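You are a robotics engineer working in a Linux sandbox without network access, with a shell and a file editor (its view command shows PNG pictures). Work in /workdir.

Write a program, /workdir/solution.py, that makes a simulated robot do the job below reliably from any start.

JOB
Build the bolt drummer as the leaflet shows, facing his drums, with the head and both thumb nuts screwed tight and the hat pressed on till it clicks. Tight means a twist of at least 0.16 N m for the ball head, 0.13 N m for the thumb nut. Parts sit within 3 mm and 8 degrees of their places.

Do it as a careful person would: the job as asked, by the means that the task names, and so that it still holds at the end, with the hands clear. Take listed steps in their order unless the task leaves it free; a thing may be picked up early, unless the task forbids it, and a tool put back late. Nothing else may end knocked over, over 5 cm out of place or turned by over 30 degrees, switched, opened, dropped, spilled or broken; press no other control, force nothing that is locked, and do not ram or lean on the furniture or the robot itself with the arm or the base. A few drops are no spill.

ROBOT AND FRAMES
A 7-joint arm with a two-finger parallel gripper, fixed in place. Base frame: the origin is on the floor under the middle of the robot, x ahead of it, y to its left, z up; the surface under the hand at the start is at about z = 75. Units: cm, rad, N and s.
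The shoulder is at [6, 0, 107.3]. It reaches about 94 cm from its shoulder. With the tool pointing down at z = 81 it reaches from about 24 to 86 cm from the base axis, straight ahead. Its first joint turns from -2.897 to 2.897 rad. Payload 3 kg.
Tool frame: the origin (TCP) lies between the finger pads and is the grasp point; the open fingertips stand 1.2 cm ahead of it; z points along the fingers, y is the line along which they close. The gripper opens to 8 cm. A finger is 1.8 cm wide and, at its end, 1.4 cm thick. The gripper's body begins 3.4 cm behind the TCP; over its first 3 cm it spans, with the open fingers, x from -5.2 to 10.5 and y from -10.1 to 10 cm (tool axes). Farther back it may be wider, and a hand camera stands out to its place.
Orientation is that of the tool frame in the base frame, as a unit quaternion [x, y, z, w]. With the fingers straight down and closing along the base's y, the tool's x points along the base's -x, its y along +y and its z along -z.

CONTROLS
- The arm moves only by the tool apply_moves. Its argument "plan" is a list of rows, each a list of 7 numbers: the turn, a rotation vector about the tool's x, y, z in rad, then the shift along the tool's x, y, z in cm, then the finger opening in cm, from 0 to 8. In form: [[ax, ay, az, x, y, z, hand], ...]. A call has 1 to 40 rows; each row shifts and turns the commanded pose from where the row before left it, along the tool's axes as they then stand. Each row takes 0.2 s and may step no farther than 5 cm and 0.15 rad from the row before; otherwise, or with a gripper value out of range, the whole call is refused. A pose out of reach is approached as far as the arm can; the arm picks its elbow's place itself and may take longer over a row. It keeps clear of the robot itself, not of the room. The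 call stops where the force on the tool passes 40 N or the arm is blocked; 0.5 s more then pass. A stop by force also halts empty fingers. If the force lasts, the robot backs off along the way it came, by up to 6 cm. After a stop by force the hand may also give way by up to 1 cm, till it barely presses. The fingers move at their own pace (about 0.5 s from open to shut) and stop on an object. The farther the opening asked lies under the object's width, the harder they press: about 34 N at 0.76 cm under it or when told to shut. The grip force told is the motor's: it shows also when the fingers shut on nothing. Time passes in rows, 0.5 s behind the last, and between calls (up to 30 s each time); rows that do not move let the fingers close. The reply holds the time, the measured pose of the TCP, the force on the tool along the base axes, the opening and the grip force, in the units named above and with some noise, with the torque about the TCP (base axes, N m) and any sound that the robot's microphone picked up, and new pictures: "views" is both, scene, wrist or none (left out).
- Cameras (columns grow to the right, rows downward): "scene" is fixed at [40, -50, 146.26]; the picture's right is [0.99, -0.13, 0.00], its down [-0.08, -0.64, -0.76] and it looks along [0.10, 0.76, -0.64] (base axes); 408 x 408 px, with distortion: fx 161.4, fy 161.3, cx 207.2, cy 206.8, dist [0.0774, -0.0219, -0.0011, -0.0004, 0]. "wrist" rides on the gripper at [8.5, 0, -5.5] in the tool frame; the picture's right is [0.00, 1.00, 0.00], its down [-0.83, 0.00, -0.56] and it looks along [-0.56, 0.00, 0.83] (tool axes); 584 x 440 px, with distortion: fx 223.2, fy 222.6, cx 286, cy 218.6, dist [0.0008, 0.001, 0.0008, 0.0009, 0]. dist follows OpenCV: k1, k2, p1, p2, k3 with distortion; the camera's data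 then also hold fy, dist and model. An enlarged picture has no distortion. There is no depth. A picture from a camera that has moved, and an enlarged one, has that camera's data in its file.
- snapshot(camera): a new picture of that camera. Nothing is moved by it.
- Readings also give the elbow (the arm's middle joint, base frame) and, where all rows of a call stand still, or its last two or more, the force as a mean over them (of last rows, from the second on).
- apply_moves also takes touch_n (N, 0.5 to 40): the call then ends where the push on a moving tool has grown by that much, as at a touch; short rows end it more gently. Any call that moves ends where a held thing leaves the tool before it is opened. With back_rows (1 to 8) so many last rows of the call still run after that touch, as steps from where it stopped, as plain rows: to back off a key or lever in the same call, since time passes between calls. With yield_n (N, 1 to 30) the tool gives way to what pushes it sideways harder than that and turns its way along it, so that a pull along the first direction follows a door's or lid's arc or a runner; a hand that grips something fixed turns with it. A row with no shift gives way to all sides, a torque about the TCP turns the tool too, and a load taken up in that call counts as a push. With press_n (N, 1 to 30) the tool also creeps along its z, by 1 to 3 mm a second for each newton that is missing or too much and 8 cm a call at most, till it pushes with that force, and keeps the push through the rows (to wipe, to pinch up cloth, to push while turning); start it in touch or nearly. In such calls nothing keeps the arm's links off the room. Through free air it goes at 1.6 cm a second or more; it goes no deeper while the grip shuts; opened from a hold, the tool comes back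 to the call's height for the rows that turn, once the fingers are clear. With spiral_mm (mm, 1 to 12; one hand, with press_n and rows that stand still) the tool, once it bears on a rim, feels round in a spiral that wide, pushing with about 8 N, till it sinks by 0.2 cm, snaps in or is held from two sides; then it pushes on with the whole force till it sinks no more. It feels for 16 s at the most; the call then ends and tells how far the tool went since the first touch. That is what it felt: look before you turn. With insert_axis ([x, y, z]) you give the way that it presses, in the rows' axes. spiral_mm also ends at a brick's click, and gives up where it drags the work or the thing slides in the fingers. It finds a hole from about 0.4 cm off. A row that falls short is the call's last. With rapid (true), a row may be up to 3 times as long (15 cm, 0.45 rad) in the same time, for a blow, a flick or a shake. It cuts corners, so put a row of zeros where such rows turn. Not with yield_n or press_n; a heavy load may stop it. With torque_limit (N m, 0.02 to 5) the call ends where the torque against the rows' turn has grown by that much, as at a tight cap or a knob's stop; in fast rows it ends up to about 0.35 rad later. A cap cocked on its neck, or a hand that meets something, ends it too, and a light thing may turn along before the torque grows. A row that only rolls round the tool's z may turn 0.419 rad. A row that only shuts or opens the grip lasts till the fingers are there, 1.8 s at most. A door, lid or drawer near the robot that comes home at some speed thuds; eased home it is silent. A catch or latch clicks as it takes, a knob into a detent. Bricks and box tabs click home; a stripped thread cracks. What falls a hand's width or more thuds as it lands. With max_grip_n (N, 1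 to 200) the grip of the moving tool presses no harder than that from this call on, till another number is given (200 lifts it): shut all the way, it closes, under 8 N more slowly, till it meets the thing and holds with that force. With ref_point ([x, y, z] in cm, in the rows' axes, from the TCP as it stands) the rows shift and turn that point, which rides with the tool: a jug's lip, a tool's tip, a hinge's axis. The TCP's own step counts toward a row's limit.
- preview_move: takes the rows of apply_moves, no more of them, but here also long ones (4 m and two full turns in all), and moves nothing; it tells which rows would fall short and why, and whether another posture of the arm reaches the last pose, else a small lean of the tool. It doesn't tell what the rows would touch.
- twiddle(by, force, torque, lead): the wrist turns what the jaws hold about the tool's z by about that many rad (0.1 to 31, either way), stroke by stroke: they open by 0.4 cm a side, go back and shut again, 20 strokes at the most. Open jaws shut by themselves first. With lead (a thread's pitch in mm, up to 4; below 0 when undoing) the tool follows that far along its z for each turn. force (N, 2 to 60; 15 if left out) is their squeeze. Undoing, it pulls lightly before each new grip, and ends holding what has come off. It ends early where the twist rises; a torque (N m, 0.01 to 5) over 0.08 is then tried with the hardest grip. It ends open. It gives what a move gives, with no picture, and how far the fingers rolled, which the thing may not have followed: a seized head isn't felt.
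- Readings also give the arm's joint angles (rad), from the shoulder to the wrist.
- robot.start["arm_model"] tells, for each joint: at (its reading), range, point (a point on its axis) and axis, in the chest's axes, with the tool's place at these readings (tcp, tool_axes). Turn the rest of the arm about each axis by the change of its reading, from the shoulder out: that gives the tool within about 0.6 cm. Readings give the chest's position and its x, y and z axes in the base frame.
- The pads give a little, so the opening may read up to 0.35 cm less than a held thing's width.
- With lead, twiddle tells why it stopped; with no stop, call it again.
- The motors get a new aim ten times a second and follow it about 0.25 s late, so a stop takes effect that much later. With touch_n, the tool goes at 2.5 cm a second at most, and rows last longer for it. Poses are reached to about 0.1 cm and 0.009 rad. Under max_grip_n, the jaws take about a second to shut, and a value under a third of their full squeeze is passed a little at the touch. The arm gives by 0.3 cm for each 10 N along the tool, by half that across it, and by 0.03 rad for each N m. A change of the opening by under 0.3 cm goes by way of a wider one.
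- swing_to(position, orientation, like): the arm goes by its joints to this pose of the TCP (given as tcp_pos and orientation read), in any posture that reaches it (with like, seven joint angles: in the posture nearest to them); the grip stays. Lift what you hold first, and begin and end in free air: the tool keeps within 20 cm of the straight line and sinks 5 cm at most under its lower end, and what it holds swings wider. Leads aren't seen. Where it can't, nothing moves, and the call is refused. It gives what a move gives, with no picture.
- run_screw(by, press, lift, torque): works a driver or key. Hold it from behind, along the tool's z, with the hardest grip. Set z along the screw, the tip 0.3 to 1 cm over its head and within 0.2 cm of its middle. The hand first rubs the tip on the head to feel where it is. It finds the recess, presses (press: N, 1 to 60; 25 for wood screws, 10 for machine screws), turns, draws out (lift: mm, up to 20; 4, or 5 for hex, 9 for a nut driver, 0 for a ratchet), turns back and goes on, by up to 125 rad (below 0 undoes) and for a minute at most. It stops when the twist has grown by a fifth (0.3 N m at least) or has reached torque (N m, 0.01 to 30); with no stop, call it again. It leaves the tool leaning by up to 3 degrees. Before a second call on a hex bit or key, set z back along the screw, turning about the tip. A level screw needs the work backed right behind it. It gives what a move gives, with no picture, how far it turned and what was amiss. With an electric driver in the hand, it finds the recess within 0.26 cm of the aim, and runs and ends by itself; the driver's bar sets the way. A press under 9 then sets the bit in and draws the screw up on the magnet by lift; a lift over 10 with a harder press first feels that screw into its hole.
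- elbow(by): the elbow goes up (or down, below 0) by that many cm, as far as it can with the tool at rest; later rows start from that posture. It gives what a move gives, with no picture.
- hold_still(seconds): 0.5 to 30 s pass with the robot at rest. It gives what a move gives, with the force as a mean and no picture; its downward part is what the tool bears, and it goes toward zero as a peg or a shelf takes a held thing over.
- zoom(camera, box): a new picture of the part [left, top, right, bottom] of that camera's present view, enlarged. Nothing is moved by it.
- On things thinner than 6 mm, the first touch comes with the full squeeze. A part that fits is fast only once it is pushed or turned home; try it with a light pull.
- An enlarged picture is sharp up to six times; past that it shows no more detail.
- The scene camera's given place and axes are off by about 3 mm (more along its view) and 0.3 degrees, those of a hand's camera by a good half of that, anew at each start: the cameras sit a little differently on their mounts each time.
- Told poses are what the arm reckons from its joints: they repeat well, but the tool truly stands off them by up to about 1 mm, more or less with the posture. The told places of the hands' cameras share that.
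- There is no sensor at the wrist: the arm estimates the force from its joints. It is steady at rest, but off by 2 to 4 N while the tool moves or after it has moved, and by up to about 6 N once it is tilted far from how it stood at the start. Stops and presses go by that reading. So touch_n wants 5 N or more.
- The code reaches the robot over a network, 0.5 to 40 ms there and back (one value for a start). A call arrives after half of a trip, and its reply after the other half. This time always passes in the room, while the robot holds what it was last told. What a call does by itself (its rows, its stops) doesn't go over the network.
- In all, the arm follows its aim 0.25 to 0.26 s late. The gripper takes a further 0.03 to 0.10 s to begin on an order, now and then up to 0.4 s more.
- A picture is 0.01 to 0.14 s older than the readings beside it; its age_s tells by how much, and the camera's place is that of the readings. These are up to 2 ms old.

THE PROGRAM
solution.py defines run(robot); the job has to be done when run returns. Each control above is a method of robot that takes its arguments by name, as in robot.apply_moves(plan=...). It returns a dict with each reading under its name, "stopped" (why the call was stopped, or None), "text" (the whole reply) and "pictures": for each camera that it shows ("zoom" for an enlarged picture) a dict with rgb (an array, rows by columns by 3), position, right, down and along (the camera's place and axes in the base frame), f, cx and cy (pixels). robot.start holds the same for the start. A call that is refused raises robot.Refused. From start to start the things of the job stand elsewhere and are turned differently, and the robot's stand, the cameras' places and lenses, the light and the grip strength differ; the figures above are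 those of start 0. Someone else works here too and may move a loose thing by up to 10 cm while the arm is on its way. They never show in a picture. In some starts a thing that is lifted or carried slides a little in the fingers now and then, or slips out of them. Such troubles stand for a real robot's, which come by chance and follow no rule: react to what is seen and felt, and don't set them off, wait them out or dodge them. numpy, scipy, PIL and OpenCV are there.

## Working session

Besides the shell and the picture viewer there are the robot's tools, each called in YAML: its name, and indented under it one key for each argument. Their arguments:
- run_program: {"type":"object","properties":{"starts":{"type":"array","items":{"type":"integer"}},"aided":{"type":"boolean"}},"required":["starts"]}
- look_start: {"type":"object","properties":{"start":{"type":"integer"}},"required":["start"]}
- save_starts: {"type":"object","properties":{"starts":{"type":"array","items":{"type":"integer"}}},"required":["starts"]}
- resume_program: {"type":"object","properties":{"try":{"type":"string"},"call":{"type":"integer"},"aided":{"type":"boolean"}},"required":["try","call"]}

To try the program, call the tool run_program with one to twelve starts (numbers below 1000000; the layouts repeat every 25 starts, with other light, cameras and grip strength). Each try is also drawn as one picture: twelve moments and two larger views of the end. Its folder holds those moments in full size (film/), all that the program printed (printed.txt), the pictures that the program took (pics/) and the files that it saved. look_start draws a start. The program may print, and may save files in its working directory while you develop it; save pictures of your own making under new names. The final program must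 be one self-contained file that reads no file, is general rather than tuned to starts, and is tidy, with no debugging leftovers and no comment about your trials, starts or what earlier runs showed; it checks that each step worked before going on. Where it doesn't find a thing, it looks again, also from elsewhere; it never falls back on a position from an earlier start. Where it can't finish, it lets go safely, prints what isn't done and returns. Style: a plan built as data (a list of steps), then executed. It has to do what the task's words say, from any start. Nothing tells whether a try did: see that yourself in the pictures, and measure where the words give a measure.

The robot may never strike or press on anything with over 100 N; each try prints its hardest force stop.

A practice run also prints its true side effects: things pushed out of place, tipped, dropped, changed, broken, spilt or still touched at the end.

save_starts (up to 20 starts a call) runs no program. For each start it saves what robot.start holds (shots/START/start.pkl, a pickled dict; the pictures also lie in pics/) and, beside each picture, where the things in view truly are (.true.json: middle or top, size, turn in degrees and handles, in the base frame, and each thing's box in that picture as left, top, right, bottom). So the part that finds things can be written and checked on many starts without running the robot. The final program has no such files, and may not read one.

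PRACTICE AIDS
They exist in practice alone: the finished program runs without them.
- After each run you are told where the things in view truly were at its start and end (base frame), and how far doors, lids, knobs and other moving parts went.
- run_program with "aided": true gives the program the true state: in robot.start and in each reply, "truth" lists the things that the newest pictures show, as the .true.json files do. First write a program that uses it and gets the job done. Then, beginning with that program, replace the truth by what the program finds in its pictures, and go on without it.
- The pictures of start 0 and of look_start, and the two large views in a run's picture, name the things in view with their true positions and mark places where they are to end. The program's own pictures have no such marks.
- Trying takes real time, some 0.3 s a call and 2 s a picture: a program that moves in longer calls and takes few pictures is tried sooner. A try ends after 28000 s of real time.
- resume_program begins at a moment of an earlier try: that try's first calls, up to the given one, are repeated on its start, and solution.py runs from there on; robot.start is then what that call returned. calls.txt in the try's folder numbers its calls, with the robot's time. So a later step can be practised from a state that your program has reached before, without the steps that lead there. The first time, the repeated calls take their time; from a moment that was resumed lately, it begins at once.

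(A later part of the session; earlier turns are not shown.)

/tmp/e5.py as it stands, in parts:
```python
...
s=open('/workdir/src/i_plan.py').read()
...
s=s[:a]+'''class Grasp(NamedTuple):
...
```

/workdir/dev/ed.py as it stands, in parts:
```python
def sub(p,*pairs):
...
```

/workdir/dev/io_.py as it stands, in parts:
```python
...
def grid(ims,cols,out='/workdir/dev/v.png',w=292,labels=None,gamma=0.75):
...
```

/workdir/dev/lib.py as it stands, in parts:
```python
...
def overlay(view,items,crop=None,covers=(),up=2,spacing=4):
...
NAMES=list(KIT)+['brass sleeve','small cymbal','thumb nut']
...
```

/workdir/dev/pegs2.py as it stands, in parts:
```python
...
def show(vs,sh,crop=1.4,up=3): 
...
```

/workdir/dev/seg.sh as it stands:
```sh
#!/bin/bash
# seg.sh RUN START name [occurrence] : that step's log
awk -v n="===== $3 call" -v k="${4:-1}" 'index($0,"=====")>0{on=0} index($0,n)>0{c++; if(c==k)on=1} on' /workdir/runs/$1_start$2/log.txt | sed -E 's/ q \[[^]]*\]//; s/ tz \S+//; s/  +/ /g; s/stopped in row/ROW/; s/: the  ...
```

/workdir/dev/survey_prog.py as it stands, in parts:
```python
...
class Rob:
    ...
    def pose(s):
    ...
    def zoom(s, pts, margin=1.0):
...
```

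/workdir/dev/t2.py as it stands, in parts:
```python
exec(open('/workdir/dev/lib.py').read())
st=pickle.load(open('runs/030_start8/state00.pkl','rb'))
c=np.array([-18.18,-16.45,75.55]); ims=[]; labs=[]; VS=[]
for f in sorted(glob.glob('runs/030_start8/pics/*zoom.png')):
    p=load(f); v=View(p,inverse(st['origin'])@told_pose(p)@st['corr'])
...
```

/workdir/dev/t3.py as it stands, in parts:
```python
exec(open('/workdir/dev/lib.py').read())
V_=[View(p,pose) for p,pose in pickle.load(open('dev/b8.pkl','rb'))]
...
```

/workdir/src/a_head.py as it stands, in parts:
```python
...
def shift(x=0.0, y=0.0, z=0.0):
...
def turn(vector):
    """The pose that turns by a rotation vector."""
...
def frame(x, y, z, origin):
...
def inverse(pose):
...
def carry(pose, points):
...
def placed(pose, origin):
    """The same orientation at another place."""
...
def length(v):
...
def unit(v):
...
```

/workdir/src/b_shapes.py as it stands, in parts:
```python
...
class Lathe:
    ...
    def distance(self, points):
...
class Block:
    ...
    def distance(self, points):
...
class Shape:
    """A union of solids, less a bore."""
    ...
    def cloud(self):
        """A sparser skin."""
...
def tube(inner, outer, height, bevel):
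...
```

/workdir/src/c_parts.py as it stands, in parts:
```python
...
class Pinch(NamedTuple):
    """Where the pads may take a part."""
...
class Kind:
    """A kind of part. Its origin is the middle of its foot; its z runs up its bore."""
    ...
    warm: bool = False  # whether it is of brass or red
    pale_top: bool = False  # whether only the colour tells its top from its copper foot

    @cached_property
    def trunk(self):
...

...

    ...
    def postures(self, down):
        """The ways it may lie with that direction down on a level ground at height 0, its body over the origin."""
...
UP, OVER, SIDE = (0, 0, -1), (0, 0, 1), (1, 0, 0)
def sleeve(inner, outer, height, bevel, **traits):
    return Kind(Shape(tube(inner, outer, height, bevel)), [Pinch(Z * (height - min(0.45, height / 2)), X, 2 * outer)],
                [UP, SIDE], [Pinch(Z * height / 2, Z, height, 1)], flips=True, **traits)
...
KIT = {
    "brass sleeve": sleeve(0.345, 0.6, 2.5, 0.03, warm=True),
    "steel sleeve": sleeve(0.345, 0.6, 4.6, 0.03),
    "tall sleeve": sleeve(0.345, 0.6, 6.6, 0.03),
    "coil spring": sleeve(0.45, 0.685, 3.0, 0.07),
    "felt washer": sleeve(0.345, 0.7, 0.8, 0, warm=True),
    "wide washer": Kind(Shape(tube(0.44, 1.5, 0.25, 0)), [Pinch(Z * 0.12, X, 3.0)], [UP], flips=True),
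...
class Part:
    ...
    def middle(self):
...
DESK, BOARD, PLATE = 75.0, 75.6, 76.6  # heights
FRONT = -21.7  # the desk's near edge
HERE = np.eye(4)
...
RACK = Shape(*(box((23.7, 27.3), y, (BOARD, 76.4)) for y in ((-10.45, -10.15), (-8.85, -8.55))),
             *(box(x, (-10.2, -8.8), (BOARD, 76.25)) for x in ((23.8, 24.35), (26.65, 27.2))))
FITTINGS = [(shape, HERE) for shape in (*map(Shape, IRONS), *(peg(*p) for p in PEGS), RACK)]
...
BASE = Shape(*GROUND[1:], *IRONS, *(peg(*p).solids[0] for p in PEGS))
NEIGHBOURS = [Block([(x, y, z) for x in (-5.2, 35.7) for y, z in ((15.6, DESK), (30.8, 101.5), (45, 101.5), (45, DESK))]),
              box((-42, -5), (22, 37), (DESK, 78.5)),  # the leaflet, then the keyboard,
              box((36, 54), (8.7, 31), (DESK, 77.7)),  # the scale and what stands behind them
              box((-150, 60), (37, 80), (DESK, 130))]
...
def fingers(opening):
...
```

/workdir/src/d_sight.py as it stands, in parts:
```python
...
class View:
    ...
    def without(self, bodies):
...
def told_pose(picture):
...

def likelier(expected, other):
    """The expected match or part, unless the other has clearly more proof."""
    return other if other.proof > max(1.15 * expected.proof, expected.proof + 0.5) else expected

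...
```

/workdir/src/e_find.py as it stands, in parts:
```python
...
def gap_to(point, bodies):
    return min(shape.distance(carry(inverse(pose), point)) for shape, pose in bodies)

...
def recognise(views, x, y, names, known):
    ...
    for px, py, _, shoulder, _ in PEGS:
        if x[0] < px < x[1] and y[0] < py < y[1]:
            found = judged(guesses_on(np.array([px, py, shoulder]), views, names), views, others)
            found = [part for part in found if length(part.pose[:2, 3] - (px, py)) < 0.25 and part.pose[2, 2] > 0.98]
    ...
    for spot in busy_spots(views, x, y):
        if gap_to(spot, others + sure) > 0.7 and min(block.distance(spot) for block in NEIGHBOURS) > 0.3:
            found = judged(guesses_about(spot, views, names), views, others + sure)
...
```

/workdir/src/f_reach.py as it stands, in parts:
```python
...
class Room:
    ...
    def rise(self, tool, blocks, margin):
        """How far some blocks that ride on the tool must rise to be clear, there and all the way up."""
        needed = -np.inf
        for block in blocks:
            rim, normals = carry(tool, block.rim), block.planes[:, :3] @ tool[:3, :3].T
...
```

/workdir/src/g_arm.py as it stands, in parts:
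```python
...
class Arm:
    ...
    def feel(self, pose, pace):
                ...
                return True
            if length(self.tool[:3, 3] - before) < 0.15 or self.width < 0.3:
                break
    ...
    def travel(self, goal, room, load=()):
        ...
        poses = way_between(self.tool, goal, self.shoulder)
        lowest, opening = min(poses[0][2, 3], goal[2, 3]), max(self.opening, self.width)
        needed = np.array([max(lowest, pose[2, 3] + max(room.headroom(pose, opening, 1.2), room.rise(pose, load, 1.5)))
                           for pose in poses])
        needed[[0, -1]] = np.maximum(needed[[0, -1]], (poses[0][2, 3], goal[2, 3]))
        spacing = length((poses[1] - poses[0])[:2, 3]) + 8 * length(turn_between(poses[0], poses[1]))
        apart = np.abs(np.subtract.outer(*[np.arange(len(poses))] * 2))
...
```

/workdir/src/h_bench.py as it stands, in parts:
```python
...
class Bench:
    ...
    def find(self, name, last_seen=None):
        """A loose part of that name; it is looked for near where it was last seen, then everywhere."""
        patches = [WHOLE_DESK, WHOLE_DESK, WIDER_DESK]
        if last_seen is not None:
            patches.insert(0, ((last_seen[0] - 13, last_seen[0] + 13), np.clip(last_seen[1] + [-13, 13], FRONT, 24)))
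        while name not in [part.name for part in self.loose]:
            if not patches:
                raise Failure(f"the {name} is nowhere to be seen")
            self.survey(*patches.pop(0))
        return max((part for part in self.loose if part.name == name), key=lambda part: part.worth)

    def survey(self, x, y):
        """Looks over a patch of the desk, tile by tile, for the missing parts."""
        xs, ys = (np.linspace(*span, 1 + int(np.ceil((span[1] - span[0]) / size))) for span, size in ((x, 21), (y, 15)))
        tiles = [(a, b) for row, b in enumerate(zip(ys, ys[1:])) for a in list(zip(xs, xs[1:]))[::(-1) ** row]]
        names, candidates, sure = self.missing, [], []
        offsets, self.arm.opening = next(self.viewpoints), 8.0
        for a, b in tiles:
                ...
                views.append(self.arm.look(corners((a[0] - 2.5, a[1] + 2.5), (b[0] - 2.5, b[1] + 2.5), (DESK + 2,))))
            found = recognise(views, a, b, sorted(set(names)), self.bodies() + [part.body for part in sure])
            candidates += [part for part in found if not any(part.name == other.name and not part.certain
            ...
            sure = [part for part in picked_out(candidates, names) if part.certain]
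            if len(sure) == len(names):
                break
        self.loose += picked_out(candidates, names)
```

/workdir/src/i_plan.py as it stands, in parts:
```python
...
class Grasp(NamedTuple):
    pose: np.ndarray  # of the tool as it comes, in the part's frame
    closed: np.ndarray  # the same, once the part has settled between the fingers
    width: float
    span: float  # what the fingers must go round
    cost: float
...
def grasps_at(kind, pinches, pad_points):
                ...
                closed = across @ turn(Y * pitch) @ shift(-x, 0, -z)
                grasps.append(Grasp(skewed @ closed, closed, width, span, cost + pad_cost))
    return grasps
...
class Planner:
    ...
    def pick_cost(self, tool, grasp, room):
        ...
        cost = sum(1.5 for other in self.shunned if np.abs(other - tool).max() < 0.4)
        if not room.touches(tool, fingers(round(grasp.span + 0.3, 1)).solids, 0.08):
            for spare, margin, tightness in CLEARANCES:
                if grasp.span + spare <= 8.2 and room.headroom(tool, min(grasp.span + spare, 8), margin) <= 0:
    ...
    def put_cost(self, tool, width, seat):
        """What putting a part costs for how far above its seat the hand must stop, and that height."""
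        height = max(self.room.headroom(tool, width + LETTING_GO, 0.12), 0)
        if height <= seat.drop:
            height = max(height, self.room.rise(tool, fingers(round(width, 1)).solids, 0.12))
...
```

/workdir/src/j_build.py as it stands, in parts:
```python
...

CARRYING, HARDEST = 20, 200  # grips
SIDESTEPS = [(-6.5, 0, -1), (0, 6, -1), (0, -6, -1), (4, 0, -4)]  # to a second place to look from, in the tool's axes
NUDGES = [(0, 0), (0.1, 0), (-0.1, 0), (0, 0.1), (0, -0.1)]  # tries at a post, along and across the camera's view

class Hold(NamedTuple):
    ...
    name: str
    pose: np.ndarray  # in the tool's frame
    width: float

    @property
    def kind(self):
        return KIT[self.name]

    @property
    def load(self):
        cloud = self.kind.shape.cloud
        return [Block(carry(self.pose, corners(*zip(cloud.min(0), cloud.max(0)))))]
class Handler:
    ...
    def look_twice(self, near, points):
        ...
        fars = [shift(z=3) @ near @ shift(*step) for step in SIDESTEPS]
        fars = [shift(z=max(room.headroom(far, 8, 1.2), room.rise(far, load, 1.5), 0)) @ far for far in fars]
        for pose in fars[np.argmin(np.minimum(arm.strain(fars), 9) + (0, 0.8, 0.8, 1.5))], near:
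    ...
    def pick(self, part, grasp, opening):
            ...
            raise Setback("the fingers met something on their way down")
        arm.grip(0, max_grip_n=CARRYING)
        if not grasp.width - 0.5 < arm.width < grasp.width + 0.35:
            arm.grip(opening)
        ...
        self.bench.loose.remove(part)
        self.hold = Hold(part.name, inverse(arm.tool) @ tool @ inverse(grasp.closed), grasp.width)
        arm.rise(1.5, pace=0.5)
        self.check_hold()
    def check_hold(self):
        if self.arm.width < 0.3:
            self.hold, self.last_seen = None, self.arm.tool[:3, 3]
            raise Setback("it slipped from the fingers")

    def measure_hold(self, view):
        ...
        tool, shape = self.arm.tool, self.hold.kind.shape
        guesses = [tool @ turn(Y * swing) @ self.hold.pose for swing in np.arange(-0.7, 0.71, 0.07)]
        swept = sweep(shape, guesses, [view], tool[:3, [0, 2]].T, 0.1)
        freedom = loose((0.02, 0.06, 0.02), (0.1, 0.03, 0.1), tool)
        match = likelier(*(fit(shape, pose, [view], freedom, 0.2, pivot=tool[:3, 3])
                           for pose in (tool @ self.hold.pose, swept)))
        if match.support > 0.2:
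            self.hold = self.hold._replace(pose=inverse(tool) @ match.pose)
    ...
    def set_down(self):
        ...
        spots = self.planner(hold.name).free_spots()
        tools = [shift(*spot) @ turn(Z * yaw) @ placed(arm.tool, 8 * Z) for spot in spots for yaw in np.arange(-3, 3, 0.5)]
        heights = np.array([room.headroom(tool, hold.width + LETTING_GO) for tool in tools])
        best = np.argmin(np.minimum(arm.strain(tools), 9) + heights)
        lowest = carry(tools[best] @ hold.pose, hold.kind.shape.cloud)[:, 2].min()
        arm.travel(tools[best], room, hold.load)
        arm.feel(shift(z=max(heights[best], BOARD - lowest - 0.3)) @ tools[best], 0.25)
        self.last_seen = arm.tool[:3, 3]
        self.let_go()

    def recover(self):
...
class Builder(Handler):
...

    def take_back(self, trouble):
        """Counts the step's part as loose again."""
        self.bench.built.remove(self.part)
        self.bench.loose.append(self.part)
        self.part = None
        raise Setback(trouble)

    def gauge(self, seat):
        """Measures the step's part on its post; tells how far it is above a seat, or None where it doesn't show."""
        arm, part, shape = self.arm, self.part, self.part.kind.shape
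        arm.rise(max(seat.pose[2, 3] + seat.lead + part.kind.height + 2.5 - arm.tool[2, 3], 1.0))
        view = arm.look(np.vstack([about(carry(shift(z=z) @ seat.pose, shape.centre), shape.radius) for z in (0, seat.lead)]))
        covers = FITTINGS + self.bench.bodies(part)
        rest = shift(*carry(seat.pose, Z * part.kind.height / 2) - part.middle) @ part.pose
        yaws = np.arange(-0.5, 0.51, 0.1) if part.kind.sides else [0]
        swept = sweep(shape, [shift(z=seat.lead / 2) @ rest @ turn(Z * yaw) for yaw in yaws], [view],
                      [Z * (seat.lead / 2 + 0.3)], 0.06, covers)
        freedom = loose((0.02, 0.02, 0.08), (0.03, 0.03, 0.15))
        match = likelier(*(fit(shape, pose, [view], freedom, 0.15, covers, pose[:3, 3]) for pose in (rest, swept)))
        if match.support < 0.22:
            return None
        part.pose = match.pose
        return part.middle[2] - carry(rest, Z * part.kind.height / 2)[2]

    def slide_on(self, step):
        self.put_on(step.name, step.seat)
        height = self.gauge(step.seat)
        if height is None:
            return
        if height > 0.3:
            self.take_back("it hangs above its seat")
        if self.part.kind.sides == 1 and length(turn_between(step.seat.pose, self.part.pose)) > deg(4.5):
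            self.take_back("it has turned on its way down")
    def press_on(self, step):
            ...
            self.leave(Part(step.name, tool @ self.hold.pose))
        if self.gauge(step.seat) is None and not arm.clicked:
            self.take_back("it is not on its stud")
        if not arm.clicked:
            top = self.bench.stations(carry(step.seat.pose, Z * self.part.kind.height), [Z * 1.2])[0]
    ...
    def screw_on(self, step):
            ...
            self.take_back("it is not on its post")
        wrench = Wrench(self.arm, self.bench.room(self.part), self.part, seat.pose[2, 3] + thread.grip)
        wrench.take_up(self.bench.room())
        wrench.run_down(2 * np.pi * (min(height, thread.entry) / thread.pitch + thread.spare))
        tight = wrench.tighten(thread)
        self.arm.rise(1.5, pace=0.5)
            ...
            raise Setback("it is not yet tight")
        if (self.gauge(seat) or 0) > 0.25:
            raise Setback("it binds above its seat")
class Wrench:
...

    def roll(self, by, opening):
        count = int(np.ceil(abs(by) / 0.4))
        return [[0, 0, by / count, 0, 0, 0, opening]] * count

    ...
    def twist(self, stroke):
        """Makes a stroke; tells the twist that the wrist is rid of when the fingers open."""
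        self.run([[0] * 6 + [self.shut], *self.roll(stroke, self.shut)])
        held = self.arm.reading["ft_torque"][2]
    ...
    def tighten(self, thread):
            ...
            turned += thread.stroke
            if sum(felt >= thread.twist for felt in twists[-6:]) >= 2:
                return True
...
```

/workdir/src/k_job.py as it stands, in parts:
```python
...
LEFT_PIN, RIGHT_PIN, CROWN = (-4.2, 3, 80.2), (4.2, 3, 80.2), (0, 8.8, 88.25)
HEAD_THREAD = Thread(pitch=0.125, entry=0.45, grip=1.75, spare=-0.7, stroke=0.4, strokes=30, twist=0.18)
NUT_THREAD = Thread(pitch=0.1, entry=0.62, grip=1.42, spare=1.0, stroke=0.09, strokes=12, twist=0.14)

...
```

View /workdir/dev/v.png

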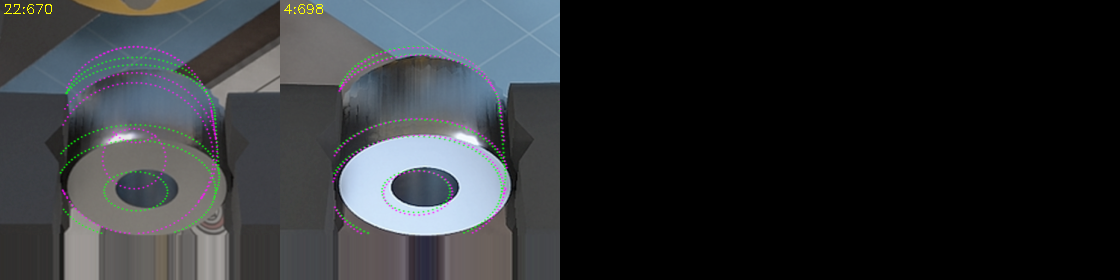

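```bash
cd /workdir; cat dev/x_free.py; for s in 0 3 4 5 13 16 18 19 22; do echo "== $s $(grep -m1 -o 'force [0-9.]*' runs/030_start$s/log.txt)"; grep -h "TWISTS" runs/030_start$s/log.txt | sed 's/   # TWISTS //; s/,//g'; done; W=130 dev/seg.sh 030 13 "ball head" | sed -n '36,62p'
```

```text
_rd=Wrench.run_down
def _run_down(self,ang):
    if self.opened<2.6 and ang>20:
        for i in range(6): self.twist(0.09)
        _flush('free'); self.run(self.roll(-.54,self.opened))
    _rd(self,ang)
    if self.opened<2.6 and ang>20:
        for i in range(10): self.twist(0.09)
        _flush('seated'); self.run(self.roll(-.9,self.opened))
Wrench.run_down=_run_down
_rr=Wrench.run
def _wrun(self,rows):
    _rr(self,rows); _GF[0]=max(_GF[0],self.arm.reading['gripper_force'])
_GF=[0]; Wrench.run=_wrun
_wrap(Wrench,'tighten',after=lambda s,r,t,th:note('grip force',_GF[0]))
== 0 force 20.4
True [2 -11 8 2 -1 -11 -1 -1 5 4 8 4 0 -2 2 6 1 -1 -6 13 4 18 17 8 15 -7 13 25 16 22]
free [0 0 -1 1 3 0]
seated [10 -1 12 22 16 12 1 2 3 21]
True [9 -3 9 17 9 10 2 3 7 17 16]
free [-1 -3 -2 -2 -5 1]
seated [11 10 3 1 14 15 17 2 8 -3]
True [13 9 -1 1 9 23 15]
== 3 force 18.7
True [-2 -19 -10 -4 5 8 -6 -20 1 0 -6 -2 -12 -4 1 -3 8 2 -1 24 -10 3 22]
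free [-2 14 3 4 6 -11]
seated [17 3 -1 -2 33 22 16 8 -12 5]
True [18 11 4 -2 22]
free [4 1 -14 -1 3 4]
seated [0 24 16 11 12 -13 24 14 23 27]
False [-2 8 18 7 5 0 8 8 5 27 7 -3]
True [-6 4 12 24 8 8 1 5 9 24 14]
== 4 force 17.8
True [4 3 -5 -5 -3 -5 -3 -2 -1 -3 3 -1 -5 -1 2 1 0 4 18 -1 16 19]
== 5 force 17.9
True [0 1 -1 -6 1 -6 -5 -5 2 0 -1 -1 -3 -7 1 -1 -7 1 -13 21 -2 8 5 26]
free [-4 2 7 -6 2 3]
seated [17 12 6 5 24 22 12 12 -2 17]
True [12 5 5 16 19]
== 13 force 16.0
True [5 2 1 -7 5 -1 5 0 -1 -2 -4 -2 4 2 3 -4 7 0 23 4 19]
free [2 0 1 0 -1 3]
seated [11 19 17 14 12 -2 9 20 12 6]
True [10 17 17]
free [0 -4 -2 -3 -2 0]
seated [7 12 17 15 10 13 1 13 10 14]
True [1 12 11 19 6 7 6 13 21]
== 16 force 20.8
False [-7 -5 -4 7 -3 -13 1 -5 -5 0 0 -3 -4 -5 -3 -4 -6 6 1 13 -11 4 -2 -11 -1 12 1 0 -3 23]
False [-10 -3 -5 11 -4 -9 1 1 2 -7 4 9 -8 5 5 -6 -6 4 13 4 7 -4 5 -2 11 25 -6 7 2 7]
True [6 8 -1 15 12 2 3 -6 3 -17 2 7 -6 9 4 32 4 6 16 7 18]
free [3 0 1 -5 0 3]
seated [11 16 7 -6 3 22 7 9 5 -6]
False [6 2 4 -1 13 13 10 13 0 -2 14 9]
True [7 13 7 -3 9 4 14 6 3 -4 6 21]
free [-9 2 1 -2 -7 0]
seated [12 1 -4 -1 6 12 12 1 -2 -1]
False [13 4 3 -1 13 8 5 5 -1 2 19 3]
False [9 7 8 -3 2 11 4 3 -2 5 9 17]
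False [4 5 0 1 5 11 9 5 7 0 7 14]
False [4 9 0 1 -5 12 12 7 -5 -4 3 6]
True [15 11 -3 12 -6 18]
== 18 force 17.9
True [1 3 4 6 -10 -6 5 -1 -5 1 -2 2 -3 -1 4 -8 5 -3 8 29 3 2 2 18]
free [4 3 0 2 -3 3]
seated [23 14 5 6 15 23 13 7 4 14]
True [17 9 0 5 21]
free [3 3 2 4 2 3]
seated [1 -1 4 7 4 1 8 9 7 16]
True [16 0 -1 13 21]
== 19 force 19.6
False [-4 -11 2 -1 -1 0 0 2 -2 -3 8 -3 -3 -3 5 -3 7 4 5 6 16 7 -11 25 16 -1 15 16 0 -1]
True [10 -2 21 -3 2 27]
free [6 6 5 -5 11 -2]
seated [-3 11 20 20 17 2 4 8 28 18]
True [6 17 21]
free [-3 -3 -6 -2 -4 -2]
seated [18 23 11 4 5 16 25 13 -3 7]
True [16 23]
== 22 force 18.3
True [-2 2 -1 -10 -28 9 5 -10 -19 16 -5 2 9 8 10 -10 11 1 -3 5 18 13 -10 20]
free [0 -2 -7 -2 10 -2]
seated [19 23 18 11 9 20 18 13 39 7]
True [28 12 0 8 -9 31]
free [-3 -2 -3 7 10 -13]
seated [25 28 13 26 22 36 17 19 30 15]
True [6 -12 16 17]
539 apply 4 t 886.2 [-0.03 8.73 88.94] w 3.22 f [-0. 0. -3.] 
540 apply 3 t 887.3 [-0.07 8.78 91.8 ] w 3.22 f [-1. 0. -3.] 
541 zoom
 # gauge sup 0.10 proof -1.5 d [0.01 0.01 0.19] rot [-0.2 0.3 -0. ] at [-0. 8.81 85.39] z[0.01 0. 1. ] yaw -0.0
 # gauge sup 0.39 proof 4.2 d [ 0.02 0.03 -0.05] rot [-0.7 0.2 0. ] at [ 0.01 8.81 85.68] z[0. 0.01 1. ] yaw 0.0
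 # GAUGE ball head 0.48 [-0.7 0.2 0. ]
 # sector 2.95
542 apply 36 t 895.6 [ 0.04 8.79 90.77] w 3.12 f [-0. 2. -3.] 
543 apply 2 t 896.5 [-0. 8.77 89.94] w 3.12 f [0. 1. 1.] 
544 apply 2 t 897.4 [-0.01 8.82 89.94] w 3.12 f [-1. 1. -1.] 
545 apply 2 max_grip_n=200 t 898.3 [-0.01 8.82 89.96] w 3.12 f [-1. 1. -1.] 
546 apply 11 touch_n=7 t 901.0 [-0. 8.88 86.96] w 3.12 f [ 1. 0. -0.] 
547 apply 2 t 902.0 [ 0.01 8.75 87.02] w 3.12 f [ 1. 2. -2.] 
548 apply 2 t 902.9 [-0.01 8.75 86.92] w 3.12 f [-0. 1. -2.] 
549 apply 2 t 903.8 [ 0.03 8.89 86.91] w 3.12 f [ 0. 1. -2.] 
550 apply 2 t 904.7 [ 0.05 8.84 86.95] w 3.12 f [ 0. 2. -2.] 
551 apply 21 t 909.8 [-0.02 8.81 87. ] w 3.1 f [ 1. 2. -3.] 
552 apply 21 t 914.9 [ 0.05 8.77 86.97] w 3.14 f [ 0. 2. -2.] 
553 apply 21 t 920.1 [ 0.01 8.81 87.01] w 3.07 f [-1. 2. -1.] 
554 apply 21 t 925.3 [ 0.07 8.81 87.04] w 3.1 f [ 0. 1. -1.] 
555 apply 21 t 930.4 [ 0.03 8.79 86.95] w 3.07 f [ 0. 1. -2.] 
556 apply 21 t 935.5 [-0.01 8.82 86.95] w 3.07 f [-1. 2. -1.] 
557 apply 21 t 940.6 [-0. 8.79 86.95] w 3.12 f [-1. 0. -0.] 
558 apply 2 t 941.7 [-0.01 8.81 86.95] w 2.3 f [ 1. 1. -1.] 
559 apply 2 t 942.8 [-0.01 8.81 86.95] w 3.12 f [ 0. 2. -1.] 
560 apply 2 t 944.4 [ 0.01 8.83 86.96] w 2.3 f [ 2. 4. -0.] 
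561 apply 2 t 945.5 [ 0.01 8.83 86.97] w 3.12 f [-1. 2. 1.] 
```

```bash
cd /workdir; export OMP_NUM_THREADS=1 OPENBLAS_NUM_THREADS=1; cat > dev/surv.py <<'E'
exec(open('/workdir/dev/lib.py').read())
import re,os
def surveys(run,s):
    """[(x,y,[(a,b,views)])] for each survey of a debug run (views use the origin of step 0)"""
    d=f'/workdir/runs/{run}_start{s}'; st=pickle.load(open(d+'/state00.pkl','rb')); pics=sorted(glob.glob(d+'/pics/*zoom.png')); n=0; out=[]; cur=None
    for l in open(d+'/log.txt'):
        m=re.match(r'\s+# survey (.*?) \[\'',l)
        if m:
            v=[float(x) for x in re.findall(r'-?\d+\.?\d*',m[1].replace('float64',''))]; cur=(v[:2],v[2:4],[]); out.append(cur)
        elif '# missing' in l: cur=None
        elif re.match(r'\d+ zoom',l):
            if cur: cur[2].append(pics[n])
            n+=1
    def tiles(x,y,files):
        xs, ys = (np.linspace(*span, 1 + int(np.ceil((span[1] - span[0]) / size))) for span, size in ((x, 21), (y, 15)))
        T = [(a, b) for row, b in enumerate(zip(ys, ys[1:])) for a in list(zip(xs, xs[1:]))[::(-1) ** row]]
        for (a,b),i in zip(T,range(0,len(files),2)):
            vs=[]
            for f in files[i:i+2]:
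                p=load(f); cam=inverse(st['origin'])@told_pose(p)
                mount=frame([0,1,0],[-.829,0,-.559],[-.559,0,.829],[8.5,0,-5.5])
                vs.append(View(p,cam@st['corr'],[(fingers(8.0),cam@inverse(mount))]))
            yield a,b,vs
    return [list(tiles(*c)) if i==0 else c for i,c in enumerate(out)],tiles
def truth(s):
    return [(n,p) for n,p in pickle.load(open(f'/workdir/dev/parts{s%25}.pkl','rb'))]
E
cat > dev/t8.py <<'E'
exec(open('/workdir/dev/surv.py').read())
S,_=surveys('030',8)
T=[p for n,p in truth(8) if n=='long nut'][0]; c=carry(T,Z*1.5); print(c,T[:3,2]); ims=[]
for a,b,vs in S[0]:
    if a[0]-1<c[0]<a[1]+1 and b[0]-1<c[1]<b[1]+1:
        views=[v.without([(BASE,HERE),(RACK,HERE)]) for v in vs]
        print(a,b,[s.round(1) for s in busy_spots(views,a,b) if length(s-c)<3])
        p=settled('long nut',T,views,FITTINGS,.4); print(p.middle,p.support,p.proof,believable(p,views,FITTINGS))
        for q in recognise(vs,a,b,sorted(set(NAMES)),[]):
            if length(q.middle-c)<3: print('  ',q.name,q.middle.round(1),q.pose[:3,2].round(2),round(q.support,2),round(q.proof,1))
        ims+=[overlay(v,[(p.kind.shape,p.pose)],crop=2.5,spacing=9) for v in vs]
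grid(ims,4,w=280)
E
python3 dev/t8.py
```

```text
[-30.314   9.907  76.995] [ 0.001 -0.     1.   ]
(np.float64(-47.0), np.float64(-26.5)) (np.float64(7.100000000000001), np.float64(21.5)) [array([-29.8,   9.9,  77.6])]
[-30.296   9.701  77.133] 0.47202770612304334 15.995126578200246 True
   felt washer [-28.6   9.8  79.2] [-0.  0.  1.] 0.36 3.2
   thumb nut [-28.5   9.9  79.4] [-0.09 -0.14  0.99] 0.25 0.9
```

View /workdir/dev/v.png

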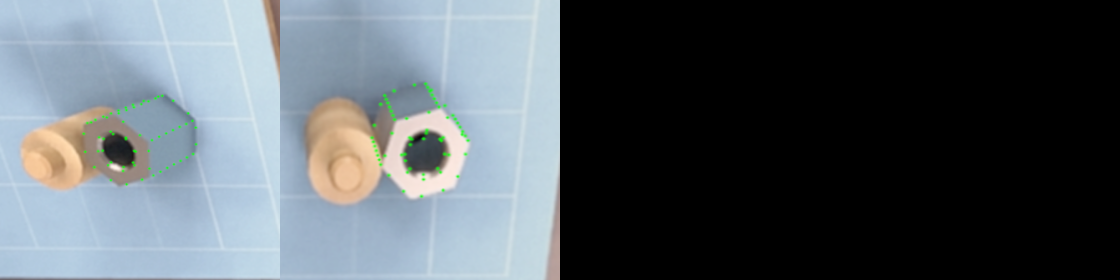

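```bash
cd /workdir; cat dev/ed.py; cat > /tmp/e1.py <<'E'
exec(open('/workdir/dev/ed.py').read())
# ---- parts
sub('src/c_parts.py','''    pale_top: bool = False  # whether only the colour tells its top from its copper foot
''','''    pale_top: bool = False  # whether only the colour tells its top from its copper foot
    squeeze: float = 20.0  # the grip to carry it with
''')
sub('src/c_parts.py','''    return Kind(Shape(tube(inner, outer, height, bevel)), [Pinch(Z * (height - min(0.45, height / 2)), X, 2 * outer)],''',
'''    return Kind(Shape(tube(inner, outer, height, bevel)), [Pinch(Z * (height - min(0.45, 0.35 * height)), X, 2 * outer)],''')
sub('src/c_parts.py','''sleeve(0.345, 0.7, 0.8, 0, warm=True)''','''sleeve(0.345, 0.7, 0.8, 0, warm=True, squeeze=8)''')
# ---- sight
sub('src/d_sight.py','''def likelier(expected, other):
    """The expected match or part, unless the other has clearly more proof."""
    return other if other.proof > max(1.15 * expected.proof, expected.proof + 0.5) else expected''',
'''def likelier(expected, *others, margin=0.5):
    """The expected match or part, unless one of the others, in turn, has clearly more proof."""
    for other in others:
        expected = other if other.proof > max(1.15 * expected.proof, expected.proof + margin) else expected
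    return expected''')
# ---- find
sub('src/e_find.py','''        if x[0] < px < x[1] and y[0] < py < y[1]:
''','''        taken = any(length(carry(pose, shape.centre)[:2] - (px, py)) < 0.3 for shape, pose in known)
        if x[0] < px < x[1] and y[0] < py < y[1] and not taken:
''')
sub('src/e_find.py','''        if gap_to(spot, others + sure) > 0.7 and min(block.distance(spot) for block in NEIGHBOURS) > 0.3:''',
'''        if gap_to(spot, known + sure) > 0.7 and gap_to(spot, FITTINGS + [(block, HERE) for block in NEIGHBOURS]) > 0.3:''')
sub('src/e_find.py','''    return min(shape.distance(carry(inverse(pose), point)) for shape, pose in bodies)''',
'''    return min((shape.distance(carry(inverse(pose), point)) for shape, pose in bodies), default=np.inf)''')
# ---- arm
sub('src/g_arm.py','''    @property
    def fingers(self):''','''    @property
    def shut(self):
        """Whether the fingers have closed on nothing."""
        return self.width < 0.06

    @property
    def fingers(self):''')
sub('src/g_arm.py','''< 0.15 or self.width < 0.3:''','''< 0.15 or self.shut:''')
sub('src/g_arm.py','''        lowest, opening = min(poses[0][2, 3], goal[2, 3]), max(self.opening, self.width)
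        needed = np.array([max(lowest, pose[2, 3] + max(room.headroom(pose, opening, 1.2), room.rise(pose, load, 1.5)))
                           for pose in poses])
        needed[[0, -1]] = np.maximum(needed[[0, -1]], (poses[0][2, 3], goal[2, 3]))
''','''        ends, opening = (poses[0][2, 3], goal[2, 3]), max(self.opening, self.width)
        poses = [shift(z=min(ends) - pose[2, 3]) @ pose for pose in poses]
        needed = min(ends) + np.array([max(room.headroom(pose, opening, 1.2), room.rise(pose, load, 1.5)) for pose in poses])
        needed[[0, -1]] = np.maximum(needed[[0, -1]], ends)
''')
sub('src/f_reach.py','''        needed = -np.inf
        for block in blocks:''','''        needed = 0.0
        for block in blocks:''')
# ---- plan
sub('src/i_plan.py','''    closed: np.ndarray  # the same, once the part has settled between the fingers
''','''    closed: np.ndarray  # the same, once the part has settled between the fingers
    pinch: tuple  # where between the pads it is then, in the tool's frame
''')
sub('src/i_plan.py','''Grasp(skewed @ closed, closed, width, span''','''Grasp(skewed @ closed, closed, (x, 0, z), width, span''')
sub('src/i_plan.py','''        if not room.touches(tool, fingers(round(grasp.span + 0.3, 1)).solids, 0.08):
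''','''        if not (room.touches(tool, fingers(round(grasp.span + 0.3, 1)).solids, 0.08)
                or self.room.touches(tool, fingers(round(grasp.width - 0.1, 1)).solids, 0.05)):
''')
sub('src/i_plan.py','''        height = max(self.room.headroom(tool, width + LETTING_GO, 0.12), 0)
''','''        height = self.room.headroom(tool, width + LETTING_GO, 0.12)
''')
# ---- bench
sub('src/h_bench.py','''        """A loose part of that name; it is looked for near where it was last seen, then everywhere."""
        patches = [WHOLE_DESK, WHOLE_DESK, WIDER_DESK]
        if last_seen is not None:
            patches.insert(0, ((last_seen[0] - 13, last_seen[0] + 13), np.clip(last_seen[1] + [-13, 13], FRONT, 24)))
        while name not in [part.name for part in self.loose]:
            if not patches:
                raise Failure(f"the {name} is nowhere to be seen")
            self.survey(*patches.pop(0))
        return max((part for part in self.loose if part.name == name), key=lambda part: part.worth)
''','''        """A loose part of that name; it is looked for near where it was last seen, then everywhere."""
        if last_seen is not None and name in self.missing:
            self.survey(*(np.clip(middle + np.array([-13, 13]), *span) for middle, span in zip(last_seen, WIDER_DESK)))
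        for patch in (WHOLE_DESK, WHOLE_DESK, WIDER_DESK, None):
            if parts := [part for part in self.loose if part.name == name]:
                return min(parts, key=lambda part: -part.worth if last_seen is None else length(part.middle - last_seen))
            if patch:
                self.survey(*patch)
        raise Failure(f"the {name} is nowhere to be seen")
''')
sub('src/h_bench.py','''        """Looks over a patch of the desk, tile by tile, for the missing parts."""''','''        """Looks over a patch of the desk, tile by tile, for the parts that are missing or in doubt."""''')
sub('src/h_bench.py','''        names, candidates, sure = self.missing, [], []
''','''        candidates = [part for part in self.loose if not part.certain
                      and x[0] < part.middle[0] < x[1] and y[0] < part.middle[1] < y[1]]
        known = [part.body for part in self.loose + self.built if part not in candidates]
        wanted, doubted, sure = self.missing, list(candidates), []
        names = wanted + [part.name for part in doubted]
''')
sub('src/h_bench.py','''self.bodies() + [part.body for part in sure])''','''known + [part.body for part in sure])''')
sub('src/h_bench.py','''            if len(sure) == len(names):
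                break
        self.loose += picked_out(candidates, names)''','''            if not Counter(wanted) - Counter(part.name for part in sure):
                break
        self.loose = [part for part in self.loose if part not in doubted] + picked_out(candidates, names)''')
# ---- build
sub('src/j_build.py','''CARRYING, HARDEST = 20, 200  # grips
''','''HARDEST = 200  # grip
''')
sub('src/j_build.py','''    pose: np.ndarray  # in the tool's frame
    width: float
''','''    pose: np.ndarray  # in the tool's frame
    width: float
    pinch: tuple
''')
sub('src/j_build.py','''max(room.headroom(far, 8, 1.2), room.rise(far, load, 1.5), 0))''','''max(room.headroom(far, 8, 1.2), room.rise(far, load, 1.5)))''')
sub('src/j_build.py','''max_grip_n=CARRYING)
        if not grasp.width - 0.5 < arm.width < grasp.width + 0.35:''','''max_grip_n=part.kind.squeeze)
        if arm.shut or not grasp.width - 0.5 < arm.width < grasp.width + 0.35:''')
sub('src/j_build.py','''        self.hold = Hold(part.name, inverse(arm.tool) @ tool @ inverse(grasp.closed), grasp.width)
''','''        x, _, z = carry(inverse(arm.tool) @ tool, grasp.pinch) - grasp.pinch
        self.hold = Hold(part.name, shift(x, 0, z) @ inverse(grasp.closed), grasp.width, grasp.pinch)
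''')
sub('src/j_build.py','''        if self.arm.width < 0.3:
            self.hold, self.last_seen = None, self.arm.tool[:3, 3]
''','''        if self.arm.shut:
            self.hold, self.last_seen = None, self.arm.tool[:3, 3]
''')
sub('src/j_build.py','''        guesses = [tool @ turn(Y * swing) @ self.hold.pose for swing in np.arange(-0.7, 0.71, 0.07)]
        swept = sweep(shape, guesses, [view], tool[:3, [0, 2]].T, 0.1)
        freedom = loose((0.02, 0.06, 0.02), (0.1, 0.03, 0.1), tool)
        match = likelier(*(fit(shape, pose, [view], freedom, 0.2, pivot=tool[:3, 3])
                           for pose in (tool @ self.hold.pose, swept)))
''','''        pose, pinch, across = tool @ self.hold.pose, carry(tool, self.hold.pinch), tool[:3, 1]
        down, level = across * across[2] - Z, np.cross(across, Z)
        swung = [shift(*0.35 * down) @ nudged(pose, pinch, np.append(across * swing, np.zeros(3)))
                 for swing in np.arange(-0.7, 0.71, 0.07)]
        starts = pose, sweep(shape, swung, [view], [0.45 * down], 0.08), sweep(shape, [pose], [view], [0.6 * level], 0.08)
        freedom = loose((0.02, 0.06, 0.02), (0.1, 0.05, 0.1), tool)
        match = likelier(*(fit(shape, start, [view], freedom, 0.2, pivot=pinch) for start in starts), margin=1.5)
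''')
sub('src/j_build.py','''        tools = [shift(*spot) @ turn(Z * yaw) @ placed(arm.tool, 8 * Z) for spot in spots for yaw in np.arange(-3, 3, 0.5)]
        heights = np.array([room.headroom(tool, hold.width + LETTING_GO) for tool in tools])
        best = np.argmin(np.minimum(arm.strain(tools), 9) + heights)
        lowest = carry(tools[best] @ hold.pose, hold.kind.shape.cloud)[:, 2].min()
        arm.travel(tools[best], room, hold.load)
        arm.feel(shift(z=max(heights[best], BOARD - lowest - 0.3)) @ tools[best], 0.25)
        self.last_seen = arm.tool[:3, 3]
        self.let_go()
''','''        cloud = carry(placed(arm.tool, np.zeros(3)) @ hold.pose, hold.kind.shape.cloud)
        tool = placed(arm.tool, -np.append(cloud.mean(0)[:2], cloud[:, 2].min() + 0.2))
        tools = [shift(*spot) @ turn(Z * yaw) @ tool for spot in spots for yaw in np.arange(-3, 3, 0.5)]
        heights = np.array([room.headroom(tool, hold.width + LETTING_GO) for tool in tools])
        best = np.argmin(np.minimum(arm.strain(tools), 9) + 3 * heights)
        arm.travel(shift(z=heights[best] + 2) @ tools[best], room, hold.load)
        arm.feel(shift(z=heights[best]) @ tools[best], 0.2)
        self.last_seen = arm.tool[:3, 3]
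        self.let_go()
''')
sub('src/j_build.py','''    def take_back(self, trouble):
        """Counts the step's part as loose again."""
        self.bench.built.remove(self.part)
        self.bench.loose.append(self.part)
        self.part = None
        raise Setback(trouble)

    def gauge(self, seat):
        """Measures the step's part on its post; tells how far it is above a seat, or None where it doesn't show."""
        arm, part, shape = self.arm, self.part, self.part.kind.shape
        arm.rise(max(seat.pose[2, 3] + seat.lead + part.kind.height + 2.5 - arm.tool[2, 3], 1.0))
        view = arm.look(np.vstack([about(carry(shift(z=z) @ seat.pose, shape.centre), shape.radius) for z in (0, seat.lead)]))
        covers = FITTINGS + self.bench.bodies(part)
        rest = shift(*carry(seat.pose, Z * part.kind.height / 2) - part.middle) @ part.pose
        yaws = np.arange(-0.5, 0.51, 0.1) if part.kind.sides else [0]
        swept = sweep(shape, [shift(z=seat.lead / 2) @ rest @ turn(Z * yaw) for yaw in yaws], [view],
                      [Z * (seat.lead / 2 + 0.3)], 0.06, covers)
        freedom = loose((0.02, 0.02, 0.08), (0.03, 0.03, 0.15))
        match = likelier(*(fit(shape, pose, [view], freedom, 0.15, covers, pose[:3, 3]) for pose in (rest, swept)))
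        if match.support < 0.22:
            return None
        part.pose = match.pose
        return part.middle[2] - carry(rest, Z * part.kind.height / 2)[2]

    def slide_on(self, step):
        self.put_on(step.name, step.seat)
        height = self.gauge(step.seat)
        if height is None:
            return
        if height > 0.3:
            self.take_back("it hangs above its seat")
''','''    def take_back(self, trouble, seen=True):
        """Counts the step's part as loose again, or as missing."""
        self.bench.built.remove(self.part)
        self.bench.loose += [self.part] * seen
        self.part, self.last_seen = None, self.part.middle
        raise Setback(trouble)

    def gauge(self, seat):
        """Measures the step's part on its post, from elsewhere if need be; tells how far it is above a seat."""
        arm, part, shape = self.arm, self.part, self.part.kind.shape
        arm.rise(max(seat.pose[2, 3] + seat.lead + part.kind.height + 2.5 - arm.tool[2, 3], 1.0))
        points = np.vstack([about(carry(shift(z=z) @ seat.pose, shape.centre), shape.radius) for z in (0, seat.lead)])
        covers = FITTINGS + self.bench.bodies(part)
        rest = shift(*carry(seat.pose, Z * part.kind.height / 2) - part.middle) @ part.pose
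        yaws = np.arange(-0.5, 0.51, 0.1) if part.kind.sides else [0]
        guesses = [shift(z=seat.lead / 2) @ rest @ turn(Z * yaw) for yaw in yaws]
        freedom = loose((0.02, 0.02, 0.08), (0.03, 0.03, 0.15))
        for station in None, *self.bench.stations(seat.pose[:3, 3] + seat.lead * Z, SECOND_LOOKS):
            if station is not None:
                self.bench.visit(station)
            view = arm.look(points)
            swept = sweep(shape, guesses, [view], [Z * (seat.lead / 2 + 0.3)], 0.06, covers)
            match = likelier(*(fit(shape, pose, [view], freedom, 0.15, covers, pose[:3, 3]) for pose in (rest, swept)))
            if match.support > 0.22:
                part.pose = match.pose
                return part.middle[2] - carry(rest, Z * part.kind.height / 2)[2]
        self.take_back("it is not on its post", seen=False)

    def slide_on(self, step):
        self.put_on(step.name, step.seat)
        if abs(self.gauge(step.seat)) > 0.3:
            self.take_back("it does not lie on its seat")
''')
sub('src/j_build.py','''        if self.gauge(step.seat) is None and not arm.clicked:
            self.take_back("it is not on its stud")
''','''        self.gauge(step.seat)
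''')
sub('src/j_build.py','''        if height is None:
            self.take_back("it is not on its post")
        wrench =''','''        wrench =''')
sub('src/j_build.py','''        wrench.run_down(2 * np.pi * (min(height, thread.entry) / thread.pitch + thread.spare))
''','''        wrench.run_down(2 * np.pi * ((thread.entry if height > 0.3 else max(height, 0)) / thread.pitch + thread.spare))
''')
sub('src/j_build.py','''        if (self.gauge(seat) or 0) > 0.25:''','''        if self.gauge(seat) > 0.25:''')
sub('src/j_build.py','''NUDGES = [''','''SECOND_LOOKS = [(-4, -5, 8), (4, -5, 8)]  # from a post's tip
NUDGES = [''')
sub('src/j_build.py','''    def roll(self, by, opening):
        count = int(np.ceil(abs(by) / 0.4))
''','''    def roll(self, by, opening, pace=0.4):
        count = int(np.ceil(abs(by) / pace))
''')
sub('src/j_build.py','''*self.roll(stroke, self.shut)])''','''*self.roll(stroke, self.shut, 0.1)])''')
sub('src/j_build.py','''for felt in twists[-6:]) >= 2''','''for felt in twists) >= 2''')
sub('src/k_job.py','''entry=0.45, grip=1.75, spare=-0.7, stroke=0.4, strokes=30, twist=0.18)''','''entry=0.5, grip=1.75, spare=0.6, stroke=0.29, strokes=16, twist=0.17)''')
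sub('src/k_job.py','''entry=0.62, grip=1.42, spare=1.0, stroke=0.09, strokes=12, twist=0.14)''','''entry=0.66, grip=1.42, spare=1.0, stroke=0.09, strokes=30, twist=0.135)''')
E
python3 /tmp/e1.py; grep -n "headroom\|\.rise(" src/*.py | grep -v "arm.rise\|def " | cut -c1-170
```

```text
def sub(p,*pairs):
    p='/workdir/'+p; s=open(p).read()
    for a,b in zip(pairs[::2],pairs[1::2]):
        assert s.count(a)==1,(s.count(a),a)
        s=s.replace(a,b)
    open(p,'w').write(s)
src/f_reach.py:108:        return max(self.rise(tool, fingers(round(opening, 1)).solids, margin), self.rise(tool, HAND, margin + 0.2))
src/g_arm.py:110:        needed = min(ends) + np.array([max(room.headroom(pose, opening, 1.2), room.rise(pose, load, 1.5)) for pose in poses])
src/g_arm.py:131:        self.rise(max(103 - self.tool[2, 3], 0), pace=4.0)
src/i_plan.py:105:                if grasp.span + spare <= 8.2 and room.headroom(tool, min(grasp.span + spare, 8), margin) <= 0:
src/i_plan.py:117:        height = self.room.headroom(tool, width + LETTING_GO, 0.12)
src/i_plan.py:119:            height = max(height, self.room.rise(tool, fingers(round(width, 1)).solids, 0.12))
src/j_build.py:41:        fars = [shift(z=max(room.headroom(far, 8, 1.2), room.rise(far, load, 1.5))) @ far for far in fars]
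src/j_build.py:211:        heights = np.array([room.headroom(tool, hold.width + LETTING_GO) for tool in tools])
src/j_build.py:364:        free = np.isfinite(arm.strain(tools)) & [room.headroom(tool, self.opened, 0.15) <= 0 for tool in tools]
```

```bash
cd /workdir; export OMP_NUM_THREADS=1 OPENBLAS_NUM_THREADS=1; cat > dev/t3.py <<'E'
exec(open('/workdir/dev/lib.py').read())
V_=[View(p,pose) for p,pose in pickle.load(open('dev/b8.pkl','rb'))]
c=np.array([-18.18,-16.45,75.55]); kind=KIT['brass sleeve']
for pair in ((2,3),(5,6),(7,8)):
    views=[V_[i].without([(BASE,HERE),(RACK,HERE)]) for i in pair]
    sp=busy_spots(views,(-26.5,-6),(-21.7,-7.3)); s=[s for s in sp if length(s-c)<2][0]; foot=np.append(s[:2],75); print(s)
    for posture in kind.postures(SIDE):
        offsets = lattice(np.diag(np.maximum(carry(posture, kind.trunk).max(0) + 0.2, 1.0))[:2], 0.25)
        p,w=rough_match(kind.shape, shift(*foot) @ posture, views, offsets)
        if w>3:
            out=[]
            for r in (.4,.7):
                part=settled('brass sleeve',p,views,FITTINGS,r); out+=[part.middle.round(1),part.pose[:3,2].round(2),round(part.support,2),round(part.proof,1)]
            print('  ',round(w,1),carry(p,Z*1.25).round(2),p[:3,2].round(2),'->',*out)
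E
python3 dev/t3.py
```

```text
[-18.25 -17.2   75.6 ]
   5.2 [-18.47 -16.53  75.6 ] [0.5  0.87 0.  ] -> [-18.6 -16.4  75.5] [0.48 0.88 0.03] 0.22 0.0 [-18.6 -16.4  75.5] [0.49 0.87 0.03] 0.23 0.6
   6.5 [-18.69 -16.53  75.6 ] [0.26 0.97 0.  ] -> [-18.7 -16.5  75.7] [0.22 0.97 0.04] 0.28 2.1 [-18.6 -16.5  75.6] [0.23 0.97 0.02] 0.27 2.3
   5.6 [-18.03 -16.76  75.6 ] [-0.26  0.97  0.  ] -> [-18.  -16.5  75.6] [-0.18  0.98  0.01] 0.35 4.2 [-18.2 -16.6  75.7] [-0.26  0.96 -0.05] 0.33 4.3
   3.6 [-18.47 -16.75  75.6 ] [-0.5   0.87  0.  ] -> [-18.5 -16.6  75.5] [-0.52  0.85  0.07] 0.14 -1.0 [-18.5 -16.6  75.5] [-0.51  0.86  0.06] 0.14 -1.0
[-18.25 -17.7   75.6 ]
   5.1 [-18.03 -16.58  75.6 ] [0.5  0.87 0.  ] -> [-18.1 -16.5  75.6] [0.54 0.84 0.08] 0.14 -1.6 [-18.1 -16.5  75.6] [0.54 0.84 0.07] 0.15 -1.6
   7.2 [-18.25 -16.37  75.6 ] [0.26 0.97 0.  ] -> [-18.1 -16.5  75.6] [ 0.03  1.   -0.01] 0.59 12.5 [-18.1 -16.5  75.6] [ 0.03  1.   -0.02] 0.6 12.8
   6.4 [-18.25 -16.49  75.6 ] [0. 1. 0.] -> [-18.1 -16.5  75.6] [ 0.02  1.   -0.01] 0.6 12.7 [-18.1 -16.5  75.6] [ 0.02  1.   -0.01] 0.6 12.8
   5.6 [-18.47 -16.81  75.6 ] [-0.26  0.97  0.  ] -> [-18.5 -16.6  75.7] [-0.22  0.97  0.01] 0.25 1.5 [-18.3 -16.6  75.7] [-0.16  0.99  0.02] 0.32 2.7
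[-18.25 -17.2   75.6 ]
   5.3 [-18.47 -16.53  75.6 ] [0.5  0.87 0.  ] -> [-18.6 -16.4  75.5] [0.48 0.88 0.03] 0.21 0.1 [-18.6 -16.4  75.6] [0.47 0.88 0.02] 0.2 0.2
   6.6 [-18.47 -16.53  75.6 ] [0.26 0.97 0.  ] -> [-18.4 -16.5  75.6] [0.28 0.96 0.02] 0.31 2.6 [-18.3 -16.5  75.7] [0.29 0.96 0.02] 0.35 3.6
   5.8 [-18.03 -16.76  75.6 ] [-0.26  0.97  0.  ] -> [-18.1 -16.5  75.6] [-0.17  0.98 -0.02] 0.33 4.2 [-18.  -16.5  75.6] [-0.16  0.99 -0.01] 0.36 4.9
   3.6 [-18.47 -16.75  75.6 ] [-0.5   0.87  0.  ] -> [-18.5 -16.6  75.5] [-0.51  0.86  0.  ] 0.1 -2.7 [-18.3 -16.6  75.5] [-0.55  0.84  0.01] 0.13 -2.1
```

```bash
cd /workdir; export OMP_NUM_THREADS=1 OPENBLAS_NUM_THREADS=1; cat > dev/t3.py <<'E'
exec(open('/workdir/dev/lib.py').read())
V_=[View(p,pose) for p,pose in pickle.load(open('dev/b8.pkl','rb'))]
c=np.array([-18.18,-16.5,75.6]); kind=KIT['brass sleeve']
for i in (2,3,7,8):
    view=V_[i]
    for posture in kind.postures(SIDE)[5:8]:
        pose=shift(c[0],c[1],75)@posture
        direction = unit(carry(inverse(pose), view.eye) - kind.shape.centre)
        p,t=rough_outline(kind.shape, tuple(np.rint(4 * direction)))
        print(i,pose[:3,2].round(2),np.rint(4*direction),len(p),(np.abs(t[:,2])>.9).sum(),edges_met(view,carry(pose,p),t@pose[:3,:3].T,np.zeros((1,3)),.25))
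E
python3 dev/t3.py
```

```text
2 [0.26 0.97 0.  ] [-4.  1. -1.] 41 12 [5.495]
2 [0. 1. 0.] [-4.  1. -0.] 28 12 [0.]
2 [-0.26  0.97  0.  ] [-4.  1.  0.] 28 12 [0.]
3 [0.26 0.97 0.  ] [-4. -1. -0.] 28 12 [0.]
3 [0. 1. 0.] [-4. -1. -0.] 28 12 [0.]
3 [-0.26  0.97  0.  ] [-4. -1. -1.] 41 12 [6.244]
7 [0.26 0.97 0.  ] [-4.  1. -1.] 41 12 [10.091]
7 [0. 1. 0.] [-4.  1. -0.] 28 12 [0.]
7 [-0.26  0.97  0.  ] [-4.  1.  0.] 28 12 [0.]
8 [0.26 0.97 0.  ] [-4. -1. -0.] 28 12 [0.]
8 [0. 1. 0.] [-4. -1. -0.] 28 12 [0.]
8 [-0.26  0.97  0.  ] [-4. -1. -1.] 41 12 [0.]
```

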